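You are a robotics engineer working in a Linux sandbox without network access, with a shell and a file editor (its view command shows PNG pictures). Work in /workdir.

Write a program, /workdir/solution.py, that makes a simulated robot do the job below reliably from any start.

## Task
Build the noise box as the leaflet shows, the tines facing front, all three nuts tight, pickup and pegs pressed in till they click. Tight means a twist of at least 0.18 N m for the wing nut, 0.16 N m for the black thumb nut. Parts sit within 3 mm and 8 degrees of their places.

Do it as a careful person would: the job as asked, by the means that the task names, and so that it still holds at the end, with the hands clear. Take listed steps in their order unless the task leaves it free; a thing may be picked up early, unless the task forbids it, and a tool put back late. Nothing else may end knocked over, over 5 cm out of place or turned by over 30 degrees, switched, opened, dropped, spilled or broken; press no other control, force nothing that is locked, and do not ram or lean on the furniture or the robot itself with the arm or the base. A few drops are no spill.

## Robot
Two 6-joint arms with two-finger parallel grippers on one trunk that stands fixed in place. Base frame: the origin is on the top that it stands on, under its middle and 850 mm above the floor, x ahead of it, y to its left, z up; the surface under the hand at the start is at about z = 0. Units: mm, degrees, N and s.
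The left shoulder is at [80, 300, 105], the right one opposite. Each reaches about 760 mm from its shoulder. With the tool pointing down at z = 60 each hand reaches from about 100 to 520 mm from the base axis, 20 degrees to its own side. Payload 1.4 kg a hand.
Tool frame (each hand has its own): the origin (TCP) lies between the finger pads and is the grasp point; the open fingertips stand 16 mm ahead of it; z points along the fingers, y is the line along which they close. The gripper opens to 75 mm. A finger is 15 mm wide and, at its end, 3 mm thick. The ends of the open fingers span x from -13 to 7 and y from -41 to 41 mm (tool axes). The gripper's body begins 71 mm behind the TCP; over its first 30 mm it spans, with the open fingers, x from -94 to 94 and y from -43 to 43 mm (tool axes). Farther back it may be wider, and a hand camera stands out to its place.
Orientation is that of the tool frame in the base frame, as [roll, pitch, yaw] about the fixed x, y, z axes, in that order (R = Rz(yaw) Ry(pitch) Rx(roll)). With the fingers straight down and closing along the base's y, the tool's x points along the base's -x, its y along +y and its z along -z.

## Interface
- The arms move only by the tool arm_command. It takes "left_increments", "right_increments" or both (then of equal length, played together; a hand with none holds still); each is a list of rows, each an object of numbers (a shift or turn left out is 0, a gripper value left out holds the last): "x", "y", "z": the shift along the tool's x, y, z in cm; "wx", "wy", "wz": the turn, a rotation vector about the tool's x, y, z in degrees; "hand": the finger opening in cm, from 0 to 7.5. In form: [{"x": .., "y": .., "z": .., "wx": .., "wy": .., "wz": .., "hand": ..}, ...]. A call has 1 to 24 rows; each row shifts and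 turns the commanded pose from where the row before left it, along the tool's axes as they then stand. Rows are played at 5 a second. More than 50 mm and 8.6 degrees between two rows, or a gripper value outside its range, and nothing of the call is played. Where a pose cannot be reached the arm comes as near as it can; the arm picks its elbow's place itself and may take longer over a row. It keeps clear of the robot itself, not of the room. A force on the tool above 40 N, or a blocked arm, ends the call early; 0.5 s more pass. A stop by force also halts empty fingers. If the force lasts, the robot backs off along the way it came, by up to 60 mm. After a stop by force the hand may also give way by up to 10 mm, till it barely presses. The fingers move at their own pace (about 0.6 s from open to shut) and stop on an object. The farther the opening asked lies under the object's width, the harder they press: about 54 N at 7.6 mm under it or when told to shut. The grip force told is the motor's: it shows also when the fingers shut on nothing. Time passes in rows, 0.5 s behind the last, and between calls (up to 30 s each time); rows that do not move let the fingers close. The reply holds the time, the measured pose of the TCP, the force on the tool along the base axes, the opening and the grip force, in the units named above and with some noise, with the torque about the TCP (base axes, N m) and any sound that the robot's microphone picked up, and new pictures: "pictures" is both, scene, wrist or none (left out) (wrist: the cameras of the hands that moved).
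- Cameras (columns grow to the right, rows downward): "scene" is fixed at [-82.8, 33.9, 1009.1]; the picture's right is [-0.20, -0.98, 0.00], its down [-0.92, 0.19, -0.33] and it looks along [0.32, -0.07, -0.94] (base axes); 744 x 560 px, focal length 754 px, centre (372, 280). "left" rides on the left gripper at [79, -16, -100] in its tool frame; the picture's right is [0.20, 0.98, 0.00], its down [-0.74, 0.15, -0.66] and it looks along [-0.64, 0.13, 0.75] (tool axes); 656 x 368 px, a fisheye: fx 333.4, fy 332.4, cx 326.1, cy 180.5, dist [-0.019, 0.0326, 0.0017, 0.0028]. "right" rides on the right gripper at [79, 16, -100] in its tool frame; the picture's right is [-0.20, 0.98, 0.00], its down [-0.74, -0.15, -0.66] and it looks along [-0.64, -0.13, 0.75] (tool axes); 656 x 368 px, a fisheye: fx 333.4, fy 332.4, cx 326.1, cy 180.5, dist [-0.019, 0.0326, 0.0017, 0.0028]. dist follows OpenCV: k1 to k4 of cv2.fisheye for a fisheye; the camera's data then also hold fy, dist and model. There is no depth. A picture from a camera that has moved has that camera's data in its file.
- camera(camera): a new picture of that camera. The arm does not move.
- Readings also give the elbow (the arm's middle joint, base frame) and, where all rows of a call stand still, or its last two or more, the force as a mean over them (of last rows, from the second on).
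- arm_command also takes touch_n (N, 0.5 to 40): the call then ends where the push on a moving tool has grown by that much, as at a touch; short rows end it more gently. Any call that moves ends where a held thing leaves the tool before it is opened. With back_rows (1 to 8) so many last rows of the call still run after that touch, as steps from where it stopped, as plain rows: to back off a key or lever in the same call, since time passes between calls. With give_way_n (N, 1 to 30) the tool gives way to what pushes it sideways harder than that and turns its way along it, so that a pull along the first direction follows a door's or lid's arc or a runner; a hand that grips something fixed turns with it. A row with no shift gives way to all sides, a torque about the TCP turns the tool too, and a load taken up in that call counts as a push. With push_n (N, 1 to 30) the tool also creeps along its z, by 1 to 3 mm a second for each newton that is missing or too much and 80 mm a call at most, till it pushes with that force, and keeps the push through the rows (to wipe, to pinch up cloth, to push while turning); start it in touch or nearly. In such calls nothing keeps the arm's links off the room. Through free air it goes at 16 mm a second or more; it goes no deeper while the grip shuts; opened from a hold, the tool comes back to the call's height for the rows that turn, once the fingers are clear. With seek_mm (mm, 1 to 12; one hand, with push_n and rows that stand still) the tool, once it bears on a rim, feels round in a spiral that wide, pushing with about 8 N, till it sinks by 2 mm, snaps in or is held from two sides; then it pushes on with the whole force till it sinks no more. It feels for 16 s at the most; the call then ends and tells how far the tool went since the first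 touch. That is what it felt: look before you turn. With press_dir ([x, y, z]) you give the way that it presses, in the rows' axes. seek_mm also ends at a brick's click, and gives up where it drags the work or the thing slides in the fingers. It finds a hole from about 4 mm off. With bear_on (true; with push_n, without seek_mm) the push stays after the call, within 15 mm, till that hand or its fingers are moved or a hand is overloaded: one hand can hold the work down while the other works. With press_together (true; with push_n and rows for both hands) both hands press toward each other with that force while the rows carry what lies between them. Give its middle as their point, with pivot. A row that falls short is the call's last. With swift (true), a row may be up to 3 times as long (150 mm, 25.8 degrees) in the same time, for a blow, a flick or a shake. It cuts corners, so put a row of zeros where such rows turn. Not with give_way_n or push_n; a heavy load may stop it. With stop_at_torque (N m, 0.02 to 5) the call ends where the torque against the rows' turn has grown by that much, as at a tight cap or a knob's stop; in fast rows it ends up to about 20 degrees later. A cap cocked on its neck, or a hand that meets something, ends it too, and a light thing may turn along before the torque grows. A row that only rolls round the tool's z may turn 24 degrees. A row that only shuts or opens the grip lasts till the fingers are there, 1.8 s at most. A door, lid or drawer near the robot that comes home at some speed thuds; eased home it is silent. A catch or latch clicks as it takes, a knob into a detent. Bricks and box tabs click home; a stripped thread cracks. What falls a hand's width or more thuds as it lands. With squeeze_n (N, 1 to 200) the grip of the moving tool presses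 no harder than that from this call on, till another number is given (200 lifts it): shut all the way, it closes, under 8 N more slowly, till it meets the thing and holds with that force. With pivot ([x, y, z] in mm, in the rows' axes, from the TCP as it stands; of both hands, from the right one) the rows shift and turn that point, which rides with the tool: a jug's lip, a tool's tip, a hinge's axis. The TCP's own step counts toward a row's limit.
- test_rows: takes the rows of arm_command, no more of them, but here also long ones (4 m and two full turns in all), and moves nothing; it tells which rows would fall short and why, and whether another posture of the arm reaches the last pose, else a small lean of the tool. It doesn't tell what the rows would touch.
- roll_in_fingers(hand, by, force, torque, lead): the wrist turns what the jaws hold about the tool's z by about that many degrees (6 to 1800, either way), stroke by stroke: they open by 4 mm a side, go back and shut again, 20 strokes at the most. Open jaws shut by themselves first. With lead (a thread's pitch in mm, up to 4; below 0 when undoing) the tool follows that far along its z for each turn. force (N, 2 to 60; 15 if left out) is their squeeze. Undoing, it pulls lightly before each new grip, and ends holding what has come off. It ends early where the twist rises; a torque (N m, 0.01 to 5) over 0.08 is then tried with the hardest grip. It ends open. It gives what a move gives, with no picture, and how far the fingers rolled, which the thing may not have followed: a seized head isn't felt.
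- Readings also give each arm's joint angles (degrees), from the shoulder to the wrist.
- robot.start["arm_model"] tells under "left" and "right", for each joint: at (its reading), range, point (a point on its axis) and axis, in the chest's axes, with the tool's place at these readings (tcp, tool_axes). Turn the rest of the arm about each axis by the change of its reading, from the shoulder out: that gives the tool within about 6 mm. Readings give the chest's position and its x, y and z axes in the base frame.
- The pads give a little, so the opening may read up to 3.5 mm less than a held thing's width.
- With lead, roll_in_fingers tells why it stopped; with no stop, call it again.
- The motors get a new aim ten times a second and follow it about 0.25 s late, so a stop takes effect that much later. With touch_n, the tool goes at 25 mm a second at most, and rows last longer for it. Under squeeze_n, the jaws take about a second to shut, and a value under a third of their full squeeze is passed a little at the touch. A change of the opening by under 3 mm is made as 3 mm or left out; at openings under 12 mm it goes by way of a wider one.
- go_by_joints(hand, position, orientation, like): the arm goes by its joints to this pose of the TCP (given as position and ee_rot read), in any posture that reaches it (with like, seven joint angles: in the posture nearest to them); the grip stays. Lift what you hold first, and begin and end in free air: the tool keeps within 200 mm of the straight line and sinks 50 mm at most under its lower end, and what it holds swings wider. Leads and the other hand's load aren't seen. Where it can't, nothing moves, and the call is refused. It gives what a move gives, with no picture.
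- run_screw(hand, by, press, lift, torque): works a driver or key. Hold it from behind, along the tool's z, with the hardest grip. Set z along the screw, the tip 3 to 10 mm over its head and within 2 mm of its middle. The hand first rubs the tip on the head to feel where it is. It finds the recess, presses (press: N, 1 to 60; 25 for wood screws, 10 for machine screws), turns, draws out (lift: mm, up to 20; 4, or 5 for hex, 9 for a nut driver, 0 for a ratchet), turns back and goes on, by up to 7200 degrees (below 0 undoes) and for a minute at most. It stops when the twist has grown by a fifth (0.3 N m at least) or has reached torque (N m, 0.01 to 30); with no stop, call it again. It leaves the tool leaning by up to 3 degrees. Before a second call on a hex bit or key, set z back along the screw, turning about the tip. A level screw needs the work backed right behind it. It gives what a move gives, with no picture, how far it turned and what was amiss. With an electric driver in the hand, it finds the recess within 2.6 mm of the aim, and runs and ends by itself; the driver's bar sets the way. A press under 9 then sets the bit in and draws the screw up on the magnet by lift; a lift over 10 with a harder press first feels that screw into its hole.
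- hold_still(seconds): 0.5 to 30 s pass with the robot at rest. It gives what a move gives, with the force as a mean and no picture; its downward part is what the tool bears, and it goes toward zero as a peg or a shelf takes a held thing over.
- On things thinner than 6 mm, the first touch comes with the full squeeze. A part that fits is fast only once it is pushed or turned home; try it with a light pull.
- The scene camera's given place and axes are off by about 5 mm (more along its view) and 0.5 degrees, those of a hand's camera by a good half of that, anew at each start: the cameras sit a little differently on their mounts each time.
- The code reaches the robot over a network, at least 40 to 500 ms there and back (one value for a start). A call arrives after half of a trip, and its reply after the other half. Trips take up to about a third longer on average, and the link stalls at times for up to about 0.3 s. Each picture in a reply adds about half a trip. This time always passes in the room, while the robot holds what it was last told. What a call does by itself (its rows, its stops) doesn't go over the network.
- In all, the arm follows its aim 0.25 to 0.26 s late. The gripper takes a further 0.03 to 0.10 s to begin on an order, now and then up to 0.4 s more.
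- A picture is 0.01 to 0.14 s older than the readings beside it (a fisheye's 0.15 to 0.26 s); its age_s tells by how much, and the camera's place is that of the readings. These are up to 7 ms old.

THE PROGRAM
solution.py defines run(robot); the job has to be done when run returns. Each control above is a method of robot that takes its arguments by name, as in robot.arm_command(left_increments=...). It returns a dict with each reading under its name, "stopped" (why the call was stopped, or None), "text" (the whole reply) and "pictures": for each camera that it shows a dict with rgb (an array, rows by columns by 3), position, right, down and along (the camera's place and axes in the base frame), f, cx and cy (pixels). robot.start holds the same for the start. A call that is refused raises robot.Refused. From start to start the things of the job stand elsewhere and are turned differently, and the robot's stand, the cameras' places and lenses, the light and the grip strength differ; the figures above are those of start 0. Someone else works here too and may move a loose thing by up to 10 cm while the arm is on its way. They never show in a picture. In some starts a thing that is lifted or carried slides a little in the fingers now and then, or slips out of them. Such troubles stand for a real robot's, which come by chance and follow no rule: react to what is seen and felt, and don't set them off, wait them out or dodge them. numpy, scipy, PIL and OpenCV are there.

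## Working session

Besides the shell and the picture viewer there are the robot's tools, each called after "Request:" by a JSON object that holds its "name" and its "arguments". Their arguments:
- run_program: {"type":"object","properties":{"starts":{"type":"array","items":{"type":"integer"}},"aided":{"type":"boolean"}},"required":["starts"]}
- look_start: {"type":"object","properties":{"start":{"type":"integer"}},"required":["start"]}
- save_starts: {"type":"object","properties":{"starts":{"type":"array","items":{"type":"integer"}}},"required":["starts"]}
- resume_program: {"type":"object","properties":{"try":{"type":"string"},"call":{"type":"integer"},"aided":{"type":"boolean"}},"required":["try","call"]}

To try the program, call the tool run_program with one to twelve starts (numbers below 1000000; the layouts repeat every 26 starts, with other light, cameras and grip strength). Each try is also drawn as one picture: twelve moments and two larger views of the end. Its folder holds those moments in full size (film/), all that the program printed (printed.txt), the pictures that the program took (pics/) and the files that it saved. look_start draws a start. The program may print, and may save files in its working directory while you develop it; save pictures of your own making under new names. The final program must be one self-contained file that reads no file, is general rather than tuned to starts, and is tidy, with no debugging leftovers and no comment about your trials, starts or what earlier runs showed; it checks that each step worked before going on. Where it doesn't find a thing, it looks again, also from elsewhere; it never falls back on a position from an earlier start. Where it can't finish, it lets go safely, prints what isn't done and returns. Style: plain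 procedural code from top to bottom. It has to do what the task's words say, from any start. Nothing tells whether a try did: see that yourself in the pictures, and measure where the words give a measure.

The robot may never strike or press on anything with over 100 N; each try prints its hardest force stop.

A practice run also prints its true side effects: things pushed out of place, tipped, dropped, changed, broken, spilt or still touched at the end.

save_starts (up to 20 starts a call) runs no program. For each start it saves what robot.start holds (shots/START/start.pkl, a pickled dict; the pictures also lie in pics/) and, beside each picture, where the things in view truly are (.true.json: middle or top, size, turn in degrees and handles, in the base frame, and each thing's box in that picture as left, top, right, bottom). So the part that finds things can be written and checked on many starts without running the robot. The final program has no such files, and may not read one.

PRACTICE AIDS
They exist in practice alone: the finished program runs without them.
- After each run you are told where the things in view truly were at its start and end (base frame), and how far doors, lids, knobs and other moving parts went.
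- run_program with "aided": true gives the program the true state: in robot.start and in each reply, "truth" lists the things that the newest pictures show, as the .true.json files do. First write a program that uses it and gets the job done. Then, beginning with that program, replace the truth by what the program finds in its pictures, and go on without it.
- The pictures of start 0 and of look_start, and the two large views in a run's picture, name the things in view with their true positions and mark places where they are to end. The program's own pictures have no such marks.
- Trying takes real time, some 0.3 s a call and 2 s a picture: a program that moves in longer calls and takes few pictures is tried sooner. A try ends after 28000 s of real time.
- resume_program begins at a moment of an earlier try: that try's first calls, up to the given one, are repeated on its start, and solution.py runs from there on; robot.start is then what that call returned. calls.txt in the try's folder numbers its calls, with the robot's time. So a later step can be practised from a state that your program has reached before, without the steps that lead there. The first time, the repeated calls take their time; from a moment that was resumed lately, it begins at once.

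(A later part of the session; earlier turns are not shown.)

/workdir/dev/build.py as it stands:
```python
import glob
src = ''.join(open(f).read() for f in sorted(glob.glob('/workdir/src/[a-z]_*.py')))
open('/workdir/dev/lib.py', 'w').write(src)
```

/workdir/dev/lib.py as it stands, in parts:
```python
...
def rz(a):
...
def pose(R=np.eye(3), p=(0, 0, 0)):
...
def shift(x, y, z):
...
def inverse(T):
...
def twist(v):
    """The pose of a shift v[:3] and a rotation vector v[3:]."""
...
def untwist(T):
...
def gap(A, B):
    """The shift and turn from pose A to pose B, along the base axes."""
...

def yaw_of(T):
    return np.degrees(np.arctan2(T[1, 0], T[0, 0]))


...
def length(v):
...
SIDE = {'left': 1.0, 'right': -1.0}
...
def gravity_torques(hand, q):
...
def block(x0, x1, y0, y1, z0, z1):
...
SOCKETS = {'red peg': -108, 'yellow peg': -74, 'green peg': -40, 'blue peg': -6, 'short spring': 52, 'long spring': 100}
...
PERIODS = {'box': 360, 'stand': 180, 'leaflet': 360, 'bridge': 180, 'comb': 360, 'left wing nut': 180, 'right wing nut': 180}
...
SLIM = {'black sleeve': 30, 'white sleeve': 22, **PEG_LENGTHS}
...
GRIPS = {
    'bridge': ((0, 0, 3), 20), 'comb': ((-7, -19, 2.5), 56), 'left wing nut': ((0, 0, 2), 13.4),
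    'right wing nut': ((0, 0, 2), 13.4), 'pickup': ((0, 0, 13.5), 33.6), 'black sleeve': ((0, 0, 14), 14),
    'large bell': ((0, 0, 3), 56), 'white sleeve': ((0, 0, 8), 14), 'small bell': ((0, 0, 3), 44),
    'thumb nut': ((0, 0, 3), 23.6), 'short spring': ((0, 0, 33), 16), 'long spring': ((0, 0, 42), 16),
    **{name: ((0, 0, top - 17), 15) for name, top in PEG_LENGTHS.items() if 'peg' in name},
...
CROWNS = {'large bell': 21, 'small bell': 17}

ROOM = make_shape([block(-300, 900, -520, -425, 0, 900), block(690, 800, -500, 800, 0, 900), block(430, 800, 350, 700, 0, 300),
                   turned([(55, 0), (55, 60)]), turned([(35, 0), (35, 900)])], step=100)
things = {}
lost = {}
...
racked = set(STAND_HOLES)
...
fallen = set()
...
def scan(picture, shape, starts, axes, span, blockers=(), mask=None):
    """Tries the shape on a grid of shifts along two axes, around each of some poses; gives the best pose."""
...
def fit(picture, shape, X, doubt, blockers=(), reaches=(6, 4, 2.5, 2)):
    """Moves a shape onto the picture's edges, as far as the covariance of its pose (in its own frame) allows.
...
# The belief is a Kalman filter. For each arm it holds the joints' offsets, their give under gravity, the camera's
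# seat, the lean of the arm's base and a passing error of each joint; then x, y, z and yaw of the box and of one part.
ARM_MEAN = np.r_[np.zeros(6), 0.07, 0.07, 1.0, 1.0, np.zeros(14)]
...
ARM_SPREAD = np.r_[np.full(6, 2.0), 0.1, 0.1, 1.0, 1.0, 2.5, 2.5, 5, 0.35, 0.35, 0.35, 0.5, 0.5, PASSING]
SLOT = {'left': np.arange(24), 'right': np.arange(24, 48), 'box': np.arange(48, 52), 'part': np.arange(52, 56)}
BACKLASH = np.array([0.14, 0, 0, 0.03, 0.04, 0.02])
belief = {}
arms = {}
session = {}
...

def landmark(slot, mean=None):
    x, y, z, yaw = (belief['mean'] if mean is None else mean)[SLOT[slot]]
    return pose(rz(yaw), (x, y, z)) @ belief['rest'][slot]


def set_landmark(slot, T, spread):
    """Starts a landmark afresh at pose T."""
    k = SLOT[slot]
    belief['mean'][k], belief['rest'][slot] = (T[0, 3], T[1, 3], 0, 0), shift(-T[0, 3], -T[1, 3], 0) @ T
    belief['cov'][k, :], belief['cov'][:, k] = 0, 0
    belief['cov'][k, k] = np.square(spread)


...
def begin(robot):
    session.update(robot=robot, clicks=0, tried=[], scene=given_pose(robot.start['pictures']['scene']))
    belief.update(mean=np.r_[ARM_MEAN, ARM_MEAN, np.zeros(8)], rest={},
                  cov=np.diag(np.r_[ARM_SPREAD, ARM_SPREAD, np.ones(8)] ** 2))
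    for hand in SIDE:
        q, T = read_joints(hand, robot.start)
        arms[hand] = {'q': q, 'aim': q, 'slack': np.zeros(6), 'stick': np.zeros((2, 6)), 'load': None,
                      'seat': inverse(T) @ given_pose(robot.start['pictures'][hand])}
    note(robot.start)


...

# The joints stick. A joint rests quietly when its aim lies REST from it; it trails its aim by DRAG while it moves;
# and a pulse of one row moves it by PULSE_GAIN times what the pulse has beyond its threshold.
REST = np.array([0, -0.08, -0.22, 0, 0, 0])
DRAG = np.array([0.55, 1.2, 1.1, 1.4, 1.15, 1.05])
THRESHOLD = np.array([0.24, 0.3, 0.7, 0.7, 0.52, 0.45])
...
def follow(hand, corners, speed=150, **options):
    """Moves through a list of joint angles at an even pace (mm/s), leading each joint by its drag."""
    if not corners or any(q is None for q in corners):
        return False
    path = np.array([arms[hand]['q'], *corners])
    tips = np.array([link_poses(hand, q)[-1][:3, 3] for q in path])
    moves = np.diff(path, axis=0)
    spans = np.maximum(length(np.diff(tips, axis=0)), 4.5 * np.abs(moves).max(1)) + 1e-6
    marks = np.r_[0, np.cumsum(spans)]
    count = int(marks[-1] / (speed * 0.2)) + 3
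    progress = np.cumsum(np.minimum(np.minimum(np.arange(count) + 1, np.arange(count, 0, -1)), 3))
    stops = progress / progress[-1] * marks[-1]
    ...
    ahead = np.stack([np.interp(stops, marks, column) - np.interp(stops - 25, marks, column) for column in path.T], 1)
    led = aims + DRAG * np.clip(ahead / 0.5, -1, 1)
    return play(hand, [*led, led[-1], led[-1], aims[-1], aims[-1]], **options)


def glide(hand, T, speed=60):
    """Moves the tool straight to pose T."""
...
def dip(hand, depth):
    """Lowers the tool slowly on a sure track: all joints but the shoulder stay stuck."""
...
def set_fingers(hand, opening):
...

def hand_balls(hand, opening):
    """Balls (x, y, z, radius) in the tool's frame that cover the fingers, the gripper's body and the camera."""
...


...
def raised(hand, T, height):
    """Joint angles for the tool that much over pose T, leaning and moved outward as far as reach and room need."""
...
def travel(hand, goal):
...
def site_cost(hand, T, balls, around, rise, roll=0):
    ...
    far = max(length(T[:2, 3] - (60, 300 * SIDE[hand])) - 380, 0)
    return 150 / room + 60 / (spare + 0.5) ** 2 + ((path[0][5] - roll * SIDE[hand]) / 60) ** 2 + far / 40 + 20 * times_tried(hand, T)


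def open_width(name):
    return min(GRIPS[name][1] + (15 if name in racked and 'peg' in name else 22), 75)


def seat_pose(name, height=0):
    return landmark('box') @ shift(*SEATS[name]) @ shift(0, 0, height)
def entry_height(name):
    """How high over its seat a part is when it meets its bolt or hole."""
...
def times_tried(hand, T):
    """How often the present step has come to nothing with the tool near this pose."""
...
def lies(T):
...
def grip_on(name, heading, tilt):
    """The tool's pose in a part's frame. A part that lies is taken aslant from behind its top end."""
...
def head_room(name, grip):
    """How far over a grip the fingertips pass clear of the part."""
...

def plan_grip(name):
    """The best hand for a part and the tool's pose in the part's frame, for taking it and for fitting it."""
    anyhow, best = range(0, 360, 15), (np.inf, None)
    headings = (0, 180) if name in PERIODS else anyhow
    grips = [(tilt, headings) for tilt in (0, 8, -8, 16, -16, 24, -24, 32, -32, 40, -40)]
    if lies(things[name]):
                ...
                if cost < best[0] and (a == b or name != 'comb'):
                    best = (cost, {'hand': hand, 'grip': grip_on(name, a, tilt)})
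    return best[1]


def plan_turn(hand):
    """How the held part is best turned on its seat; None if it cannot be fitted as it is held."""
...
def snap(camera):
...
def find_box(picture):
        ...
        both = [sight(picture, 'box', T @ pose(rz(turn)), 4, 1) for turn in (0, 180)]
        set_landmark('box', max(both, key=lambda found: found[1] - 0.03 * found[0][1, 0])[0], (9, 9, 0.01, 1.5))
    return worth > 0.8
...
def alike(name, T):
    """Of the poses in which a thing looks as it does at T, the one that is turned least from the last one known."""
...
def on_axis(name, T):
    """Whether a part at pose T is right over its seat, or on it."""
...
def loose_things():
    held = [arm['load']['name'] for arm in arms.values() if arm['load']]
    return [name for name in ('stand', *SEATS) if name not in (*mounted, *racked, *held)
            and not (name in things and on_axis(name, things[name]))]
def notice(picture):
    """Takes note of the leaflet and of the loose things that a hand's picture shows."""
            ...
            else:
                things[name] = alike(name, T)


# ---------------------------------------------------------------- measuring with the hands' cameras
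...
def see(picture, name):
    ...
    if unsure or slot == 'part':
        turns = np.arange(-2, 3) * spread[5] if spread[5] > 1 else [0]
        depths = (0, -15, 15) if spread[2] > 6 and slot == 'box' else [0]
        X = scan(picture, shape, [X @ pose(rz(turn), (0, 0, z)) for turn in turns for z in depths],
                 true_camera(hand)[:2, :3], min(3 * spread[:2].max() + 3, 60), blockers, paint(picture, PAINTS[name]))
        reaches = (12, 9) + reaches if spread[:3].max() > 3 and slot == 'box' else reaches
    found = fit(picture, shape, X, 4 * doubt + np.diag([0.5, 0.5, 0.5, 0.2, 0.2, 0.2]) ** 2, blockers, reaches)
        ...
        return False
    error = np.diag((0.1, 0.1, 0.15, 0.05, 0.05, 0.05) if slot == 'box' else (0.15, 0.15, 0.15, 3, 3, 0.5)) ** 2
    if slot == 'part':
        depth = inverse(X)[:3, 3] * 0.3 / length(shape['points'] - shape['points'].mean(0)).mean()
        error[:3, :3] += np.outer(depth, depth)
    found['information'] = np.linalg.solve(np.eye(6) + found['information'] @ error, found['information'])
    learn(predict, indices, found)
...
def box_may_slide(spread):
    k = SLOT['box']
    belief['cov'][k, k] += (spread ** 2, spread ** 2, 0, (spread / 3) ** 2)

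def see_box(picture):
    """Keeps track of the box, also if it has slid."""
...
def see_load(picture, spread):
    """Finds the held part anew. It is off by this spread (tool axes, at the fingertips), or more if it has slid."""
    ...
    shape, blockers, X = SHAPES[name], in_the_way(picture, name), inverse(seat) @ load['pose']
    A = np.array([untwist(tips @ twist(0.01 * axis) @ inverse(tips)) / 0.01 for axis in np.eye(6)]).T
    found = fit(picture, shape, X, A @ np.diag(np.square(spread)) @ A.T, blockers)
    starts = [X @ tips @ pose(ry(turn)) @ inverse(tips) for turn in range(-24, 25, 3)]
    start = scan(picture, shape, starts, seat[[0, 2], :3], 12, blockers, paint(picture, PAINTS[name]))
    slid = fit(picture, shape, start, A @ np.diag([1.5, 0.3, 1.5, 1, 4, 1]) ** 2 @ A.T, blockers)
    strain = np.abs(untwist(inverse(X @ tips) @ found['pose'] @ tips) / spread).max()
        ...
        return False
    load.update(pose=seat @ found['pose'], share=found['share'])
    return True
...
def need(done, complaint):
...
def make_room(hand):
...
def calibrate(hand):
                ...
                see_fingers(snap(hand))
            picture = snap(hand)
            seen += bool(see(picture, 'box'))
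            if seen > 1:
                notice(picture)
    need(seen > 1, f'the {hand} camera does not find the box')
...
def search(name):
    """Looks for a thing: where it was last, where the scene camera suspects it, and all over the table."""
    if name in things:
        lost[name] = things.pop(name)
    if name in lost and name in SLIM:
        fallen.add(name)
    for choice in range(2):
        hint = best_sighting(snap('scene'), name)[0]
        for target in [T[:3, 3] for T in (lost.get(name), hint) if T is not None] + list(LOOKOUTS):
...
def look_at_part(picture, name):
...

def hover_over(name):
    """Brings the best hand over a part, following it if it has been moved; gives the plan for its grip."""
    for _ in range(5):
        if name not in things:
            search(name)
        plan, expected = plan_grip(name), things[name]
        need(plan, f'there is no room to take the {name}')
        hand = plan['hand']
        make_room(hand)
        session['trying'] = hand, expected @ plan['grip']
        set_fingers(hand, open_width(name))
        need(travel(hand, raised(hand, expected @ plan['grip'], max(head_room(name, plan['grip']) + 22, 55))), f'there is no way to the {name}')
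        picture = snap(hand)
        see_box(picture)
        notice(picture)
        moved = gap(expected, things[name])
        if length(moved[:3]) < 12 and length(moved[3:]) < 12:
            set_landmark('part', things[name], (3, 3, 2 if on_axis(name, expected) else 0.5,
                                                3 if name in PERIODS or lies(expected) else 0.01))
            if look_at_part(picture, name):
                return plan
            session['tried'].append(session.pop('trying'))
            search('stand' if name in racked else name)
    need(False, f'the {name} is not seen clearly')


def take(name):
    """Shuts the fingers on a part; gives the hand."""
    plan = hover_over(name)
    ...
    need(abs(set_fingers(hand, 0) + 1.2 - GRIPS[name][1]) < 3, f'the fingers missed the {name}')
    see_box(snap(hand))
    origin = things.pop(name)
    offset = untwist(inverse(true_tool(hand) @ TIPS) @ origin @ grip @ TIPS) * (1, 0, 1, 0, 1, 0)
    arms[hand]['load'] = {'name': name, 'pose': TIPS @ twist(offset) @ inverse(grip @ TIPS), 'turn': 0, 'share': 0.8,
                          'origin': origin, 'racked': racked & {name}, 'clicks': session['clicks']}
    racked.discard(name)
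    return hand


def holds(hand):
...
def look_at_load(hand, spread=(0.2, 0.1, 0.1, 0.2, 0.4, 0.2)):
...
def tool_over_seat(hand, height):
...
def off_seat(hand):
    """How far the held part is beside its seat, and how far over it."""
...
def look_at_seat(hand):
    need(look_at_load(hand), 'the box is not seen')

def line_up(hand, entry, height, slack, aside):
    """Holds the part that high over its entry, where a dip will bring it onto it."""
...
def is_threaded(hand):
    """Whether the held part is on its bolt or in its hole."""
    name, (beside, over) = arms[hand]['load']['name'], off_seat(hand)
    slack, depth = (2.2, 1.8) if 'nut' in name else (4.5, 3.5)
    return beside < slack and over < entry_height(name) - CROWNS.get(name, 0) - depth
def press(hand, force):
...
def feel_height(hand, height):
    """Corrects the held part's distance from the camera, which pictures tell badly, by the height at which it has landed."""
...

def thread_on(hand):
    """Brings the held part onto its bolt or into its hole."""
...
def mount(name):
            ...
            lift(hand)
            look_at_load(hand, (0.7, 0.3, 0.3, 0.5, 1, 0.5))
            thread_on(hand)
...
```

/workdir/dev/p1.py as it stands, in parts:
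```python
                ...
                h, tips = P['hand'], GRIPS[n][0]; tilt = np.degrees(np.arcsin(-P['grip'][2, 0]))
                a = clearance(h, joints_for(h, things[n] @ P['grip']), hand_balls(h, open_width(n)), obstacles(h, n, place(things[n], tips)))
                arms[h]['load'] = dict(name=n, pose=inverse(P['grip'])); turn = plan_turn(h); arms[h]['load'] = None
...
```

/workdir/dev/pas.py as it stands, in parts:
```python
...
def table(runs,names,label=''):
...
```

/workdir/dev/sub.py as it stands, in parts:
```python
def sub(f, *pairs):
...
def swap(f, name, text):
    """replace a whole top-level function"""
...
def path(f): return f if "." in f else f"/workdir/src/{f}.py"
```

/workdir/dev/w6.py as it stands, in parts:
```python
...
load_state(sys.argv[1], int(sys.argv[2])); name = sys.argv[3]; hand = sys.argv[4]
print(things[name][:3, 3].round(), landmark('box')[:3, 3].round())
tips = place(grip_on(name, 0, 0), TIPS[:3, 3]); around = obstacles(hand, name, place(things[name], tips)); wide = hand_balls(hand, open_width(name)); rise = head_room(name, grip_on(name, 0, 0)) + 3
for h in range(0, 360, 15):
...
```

```bash
cd /workdir/dev; cat sub.py; cat > /tmp/e.py <<'E'
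from sub import *
# six-dof landmarks
sub('e_belief', "then x, y, z and yaw of the box and of one part.", "then the poses of the box and of one part.",
    "'box': np.arange(48, 52), 'part': np.arange(52, 56)}", "'box': np.arange(48, 54), 'part': np.arange(54, 60)}",
    "np.zeros(8)], rest={},", "np.zeros(12)], rest={},", "np.ones(8)] ** 2", "np.ones(12)] ** 2",
    "(T[0, 3], T[1, 3], 0, 0), shift", "np.r_[T[:2, 3], np.zeros(4)], shift")
swap('e_belief', 'landmark', '''def landmark(slot, mean=None):
    return twist((belief['mean'] if mean is None else mean)[SLOT[slot]]) @ belief['rest'][slot]
''')
sub('a_geometry', '''def yaw_of(T):''', '''def doubt_about(T, spread):
    """The covariance of a pose that is off by this spread (shifts and turns) in the frame T, which rides with it."""
    A = np.array([untwist(T @ twist(0.01 * axis) @ inverse(T)) / 0.01 for axis in np.eye(6)]).T
    return A @ np.diag(np.square(spread)) @ A.T


def yaw_of(T):''')
sub('h_finding', "(9, 9, 0.01, 1.5))", "(9, 9, 0.01, 0.01, 0.01, 1.5))",
    "if name not in (*mounted, *racked, *held)", "if name not in (*mounted, *(racked - fallen), *held)",
    """                things[name] = alike(name, T)
""", """                things[name] = alike(name, T)
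                racked.discard(name)
""")
sub('i_seeing', "(spread ** 2, spread ** 2, 0, (spread / 3) ** 2)", "np.square([spread, spread, 0, 0, 0, spread / 3])",
    """        turns = np.arange(-2, 3) * spread[5] if spread[5] > 1 else [0]
        depths = (0, -15, 15) if spread[2] > 6 and slot == 'box' else [0]
        X = scan(picture, shape, [X @ pose(rz(turn), (0, 0, z)) for turn in turns for z in depths],
""", """        turns = np.arange(-2, 3) * spread[5] if spread[5] > 1 else [0]
        depths = (0, -15, 15) if spread[2] > 6 and slot == 'box' else [0]
        leans = np.arange(-3, 4) * 3.5 if spread[3:5].max() > 3 and slot == 'part' else [0]
        X = scan(picture, shape, [X @ twist(np.r_[0, 0, step]) for step in itertools.product(depths, leans, leans, turns)],
""", """    error = np.diag((0.1, 0.1, 0.15, 0.05, 0.05, 0.05) if slot == 'box' else (0.15, 0.15, 0.15, 3, 3, 0.5)) ** 2
    if slot == 'part':
        depth = inverse(X)[:3, 3] * 0.3 / length(shape['points'] - shape['points'].mean(0)).mean()
        error[:3, :3] += np.outer(depth, depth)
""", """    error = np.diag((0.1, 0.1, 0.15, 0.05, 0.05, 0.05)) ** 2
    if slot == 'part':
        size = length(shape['points'] - shape['points'].mean(0)).mean()
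        error = doubt_about(shift(*GRIPS[name][0]), (0.15, 0.15, 0.15, 40 / size, 40 / size, 0.5))
        depth = (inverse(X)[:3, 3] - GRIPS[name][0]) * 0.3 / size
        error[:3, :3] += np.outer(depth, depth)
""", """    A = np.array([untwist(tips @ twist(0.01 * axis) @ inverse(tips)) / 0.01 for axis in np.eye(6)]).T
    found = fit(picture, shape, X, A @ np.diag(np.square(spread)) @ A.T, blockers)
""", """    found = fit(picture, shape, X, doubt_about(tips, spread), blockers)
""", "A @ np.diag([1.5, 0.3, 1.5, 1, 4, 1]) ** 2 @ A.T", "doubt_about(tips, (1.5, 0.3, 1.5, 1, 4, 1))",
    "share=found['share'])", "share=max(found['share'], 0.95 * load['share']))")
sub('c_parts', "block(-300, 900, -520, -425, 0, 900)", "block(-300, 900, -520, -437, 0, 900)")
# motion
sub('f_motion', """    led = aims + DRAG * np.clip(ahead / 0.5, -1, 1)
""", """    drag = DRAG + (0, 0.09 * abs(gravity_torques(hand, path[-1])[1]), 0, 0, 0, 0)
    led = aims + drag * np.clip(ahead / 0.5, -1, 1)
""", "DRAG = np.array([0.55, 1.2, 1.1, 1.4, 1.15, 1.05])", "DRAG = np.array([0.55, 0.7, 1.1, 1.4, 1.15, 1.05])",
    "it trails its aim by DRAG while it moves;\n# and a pulse", "it trails its aim by DRAG while it moves\n# (the shoulder by more, with its load); and a pulse")
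# planning
sub('g_planning', """    return 150 / room + 60 / (spare + 0.5) ** 2 + ((path[0][5] - roll * SIDE[hand]) / 60) ** 2 + far / 40 + 20 * times_tried(hand, T)
""", """    stretch = max(68 - path[-1][2], 0)
    return (150 / room + 60 / (spare + 0.5) ** 2 + ((path[0][5] - roll * SIDE[hand]) / 60) ** 2 + far / 40
            + (stretch / 10) ** 2 + 20 * times_tried(hand, T))
""", """def open_width(name):
    return min(GRIPS[name][1] + (15 if name in racked and 'peg' in name else 22), 75)


""", "", """def plan_grip(name):
    \"\"\"The best hand for a part and the tool's pose in the part's frame, for taking it and for fitting it.\"\"\"
    anyhow, best""", """def plan_grip(name, spare=22):
    \"\"\"The best hand for a part, its opening and the tool's pose in the part's frame, for taking it and for fitting it.

    The fingers open by the spare more than the part is wide, or by less where room is short.\"\"\"
    opening = min(GRIPS[name][1] + min(spare, 15 if name in racked and 'peg' in name else 22), 75)
    anyhow, best""", "32, -32, 40, -40)]", "32, -32, 40)]", "hand_balls(hand, open_width(name))", "hand_balls(hand, opening)",
    "{'hand': hand, 'grip': grip_on(name, a, tilt)})\n    return best[1]", "{'hand': hand, 'opening': opening, 'grip': grip_on(name, a, tilt)})\n    return plan_grip(name, spare / 2) if best[0] > 60 and spare > 6 else best[1]")
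swap('j_steps', 'hover_over', '''def hover_over(name):
    """Brings the best hand over a part, following it if it has been moved; gives the plan for its grip."""
    for _ in range(5):
        plan = name in things and plan_grip(name)
        if not plan:
            search(name)
            plan = plan_grip(name)
        need(plan, f'there is no room to take the {name}')
        hand, expected = plan['hand'], things[name]
        make_room(hand)
        session['trying'] = hand, expected @ plan['grip']
        set_fingers(hand, plan['opening'])
        height = max(head_room(name, plan['grip']) + 22, 55)
        need(travel(hand, raised(hand, expected @ plan['grip'], height)), f'there is no way to the {name}')
        picture = snap(hand)
        see_box(picture)
        notice(picture)
        moved = gap(expected, things[name])
        if length(moved[:3]) < 12 and length(moved[3:]) < 12:
            lean = 4 if name in SOCKETS and not lies(expected) else 0.01
            set_landmark('part', things[name], (3, 3, 2 if on_axis(name, expected) else 0.5, lean, lean,
                                                3 if name in PERIODS or lies(expected) else 0.01))
            if look_at_part(picture, name):
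                return plan
            session['tried'].append(session.pop('trying'))
            search(name)
    need(False, f'the {name} is not seen clearly')
''')
sub('j_steps', '''    """Looks for a thing: where it was last, where the scene camera suspects it, and all over the table."""
    if name in things:
        lost[name] = things.pop(name)
    if name in lost and name in SLIM:
        fallen.add(name)
''', '''    """Looks for a thing: where it was last, where the scene camera suspects it, and all over the table."""
    if name in (*things, *lost) and name in SLIM:
        fallen.add(name)
    name = 'stand' if name in racked else name
    if name in things:
        lost[name] = things.pop(name)
''', """    see_box(snap(hand))
    origin = things.pop(name)
""", """    picture = snap(hand)
    see_box(picture)
    origin = things.pop(name)
""", "'turn': 0, 'share': 0.8,", "'turn': 0, 'share': 0,", """    racked.discard(name)
    return hand
""", """    racked.discard(name)
    see_load(picture, (0.7, 0.3, 0.3, 0.5, 1, 0.5))
    return hand
""", "slack, depth = (2.2, 1.8) if 'nut' in name else (4.5, 3.5)", "slack, depth = (2.2, 2) if 'nut' in name else (4.5, 5 if name in SOCKETS else 3.5)")
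swap('j_steps', 'thread_on', '''def probe(hand, entry, aside):
    """Lowers the held part on its entry, that far aside, as far as it goes."""
    line_up(hand, entry, 7, 3, aside)
    line_up(hand, entry, 4, 1, aside)
    dip(hand, off_seat(hand)[1] - entry + 10)
    box_may_slide(0.3)
    look_at_seat(hand)


def draw_back(hand, entry):
    dip(hand, off_seat(hand)[1] - entry - 7)
    look_at_seat(hand)


def thread_on(hand):
    """Brings the held part onto its bolt or into its hole. A nut first feels for the bolt's tip with its rim."""
    load, turn = arms[hand]['load'], plan_turn(hand)
    name, crown = load['name'], CROWNS.get(load['name'], 0)
    need(turn is not None, f'the {name} cannot be fitted as it is held')
    load['turn'], entry = turn, entry_height(name) - crown
    session['trying'] = hand, tool_over_seat(hand, 0)
    need(travel(hand, raised(hand, tool_over_seat(hand, entry + crown + 12), 0)), f'the {name} did not get to its place')
    look_at_seat(hand)
    if crown:
        glide(hand, tool_over_seat(hand, entry + 10), 30)
        look_at_seat(hand)
    if 'nut' in name:
        probe(hand, entry, (0, 2.7))
        feel_height(hand, entry - 1)
        draw_back(hand, entry)
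    for aside in ((0, 0), (0, 0), (0, 0), (1.3, 0), (-1.3, 0), (0, 0.8), (0, -0.8)):
        probe(hand, entry, aside)
        if name in SOCKETS and not is_threaded(hand) and off_seat(hand)[0] < 2.5:
            press(hand, 9)
            look_at_seat(hand)
        if is_threaded(hand):
            return
        if 'nut' not in name:
            feel_height(hand, entry - 1)
        draw_back(hand, entry)
    need(False, f'the {name} does not go on')
''')
sub('k_run', "look_at_load(hand, (0.7, 0.3, 0.3, 0.5, 1, 0.5))", "look_at_load(hand)")
E
PYTHONPATH=. python3 /tmp/e.py && python3 build.py; grep -n "open_width" ../src/*.py *.py | cut -c1-80
```

```text
def sub(f, *pairs):
    f = path(f); s = open(f).read()
    for a, b in zip(pairs[::2], pairs[1::2]):
        assert a in s, (f, a); s = s.replace(a, b)
    open(f, 'w').write(s)
def swap(f, name, text):
    """replace a whole top-level function"""
    import re
    f = path(f); s = open(f).read(); m = re.search(rf'^def {name}\(.*?(?=^\S|\Z)', s, re.S | re.M); assert m, name
    end = re.search(r'^\S', s[m.start() + 4:][s[m.start() + 4:].index('\n'):], re.M)
    stop = m.start() + 4 + s[m.start() + 4:].index('\n') + end.start() if end else len(s)
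    open(f, 'w').write(s[:m.start()] + (text.strip('\n') + '\n\n\n' if text.strip() else '') + s[stop:])
def path(f): return f if "." in f else f"/workdir/src/{f}.py"
p1.py:15:                a = clearance(h, joints_for(h, things[n] @ P['grip']), 
w1.py:18:        wide = hand_balls(hand, open_width(name)); rise = head_room(nam
w6.py:4:tips = place(grip_on(name, 0, 0), TIPS[:3, 3]); around = obstacles(hand,
```

```bash
cd /workdir/dev; sed -i 's/if best\[0\] > 60 and spare > 6/if best[0] > 90 and spare > 6/' ../src/g_planning.py; python3 build.py; sed -i "s/open_width(n)/P['opening']/; s/if min(a, b) < 7 or abs(tilt) > 20 or (n in SOCKETS and tilt < -10): out.append(f\"{n}:{h\[0\]} t{tilt:.0f} {a:.0f}\/{b:.0f};\")/e = joints_for(h, seat_pose(n, entry_height(n) + 12) @ pose(rz(turn)) @ P['grip'])[2]\n                    if min(a, b) < 6 or tilt < -20 or tilt > 35 or e < 50 or P['opening'] < GRIPS[n][1] + 14 or (n in SOCKETS and tilt < -10): out.append(f\"{n}:{h[0]} t{tilt:.0f} {a:.0f}\/{b:.0f} e{e:.0f} o{P['opening'] - GRIPS[n][1]:.0f};\")/" p1.py; sed -i "s/open_width(name)/min(GRIPS[name][1] + 22, 75)/" w1.py w6.py; export OMP_NUM_THREADS=1; (python3 p1.py -8 0 1 2 3 4 5 6 7 8 9 10 11 12 > p1a.txt 2>&1 &) ; timeout 570 python3 p1.py 8 16 21 17 13 14 15 18 19 20 22 23 24 25 > p1b.txt 2>&1; cat p1a.txt p1b.txt
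```

```text
Traceback (most recent call last):
  File "/workdir/dev/p1.py", line 7, in <module>
    set_landmark('box', T.pop('box'), (1, 1, 1, 1)); things.update(T); find_leaflet(developed(d['pictures']['scene'], 'scene'))
    ~~~~~~~~~~~~^^^^^^^^^^^^^^^^^^^^^^^^^^^^^^^^^^^
  File "/workdir/dev/lib.py", line 562, in set_landmark
    belief['cov'][k, k] = np.square(spread)
    ~~~~~~~~~~~~~^^^^^^
ValueError: shape mismatch: value array of shape (4,) could not be broadcast to indexing result of shape (6,)
Traceback (most recent call last):
  File "/workdir/dev/p1.py", line 7, in <module>
    set_landmark('box', T.pop('box'), (1, 1, 1, 1)); things.update(T); find_leaflet(developed(d['pictures']['scene'], 'scene'))
    ~~~~~~~~~~~~^^^^^^^^^^^^^^^^^^^^^^^^^^^^^^^^^^^
  File "/workdir/dev/lib.py", line 562, in set_landmark
    belief['cov'][k, k] = np.square(spread)
    ~~~~~~~~~~~~~^^^^^^
ValueError: shape mismatch: value array of shape (4,) could not be broadcast to indexing result of shape (6,)
```

```bash
cd /workdir/dev; sed -i 's/(1, 1, 1, 1))/(1,) * 6)/' p1.py; export OMP_NUM_THREADS=1; (python3 p1.py -8 0 1 2 3 4 5 6 7 8 9 10 11 12 > p1a.txt 2>&1 &) ; timeout 570 python3 p1.py 8 16 21 17 13 14 15 18 19 20 22 23 24 25 > p1b.txt 2>&1; cat p1a.txt p1b.txt
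```

```text
0 long spring:l t16 40/17 e49 o22; 37
1 long spring:l t16 40/17 e50 o22; 37
2 long spring:l t24 40/15 e47 o22; 38
3 red peg:l t0 5/40 e88 o15; 41
4 red peg:l t-16 13/23 e108 o15; 39
5  40
6  35
7  36
8  40
9 right wing nut:r t0 5/24 e92 o22; 43
10 red peg:l t-16 14/22 e105 o15; 38
11 large bell:r t-16 5/40 e118 o19; 39
16 comb:l t-8 3/15 e87 o6; 33
21  41
17  38
13  42
14 red peg:l t-16 11/22 e108 o15; 38
15  39
18  40
19  35
20  37
22  37
23 red peg:l t-16 14/22 e103 o15; 38
24 right wing nut:r t8 3/24 e79 o22; 40
25 red peg:l t-16 15/23 e100 o15; long spring:l t24 40/16 e49 o22; 39
```

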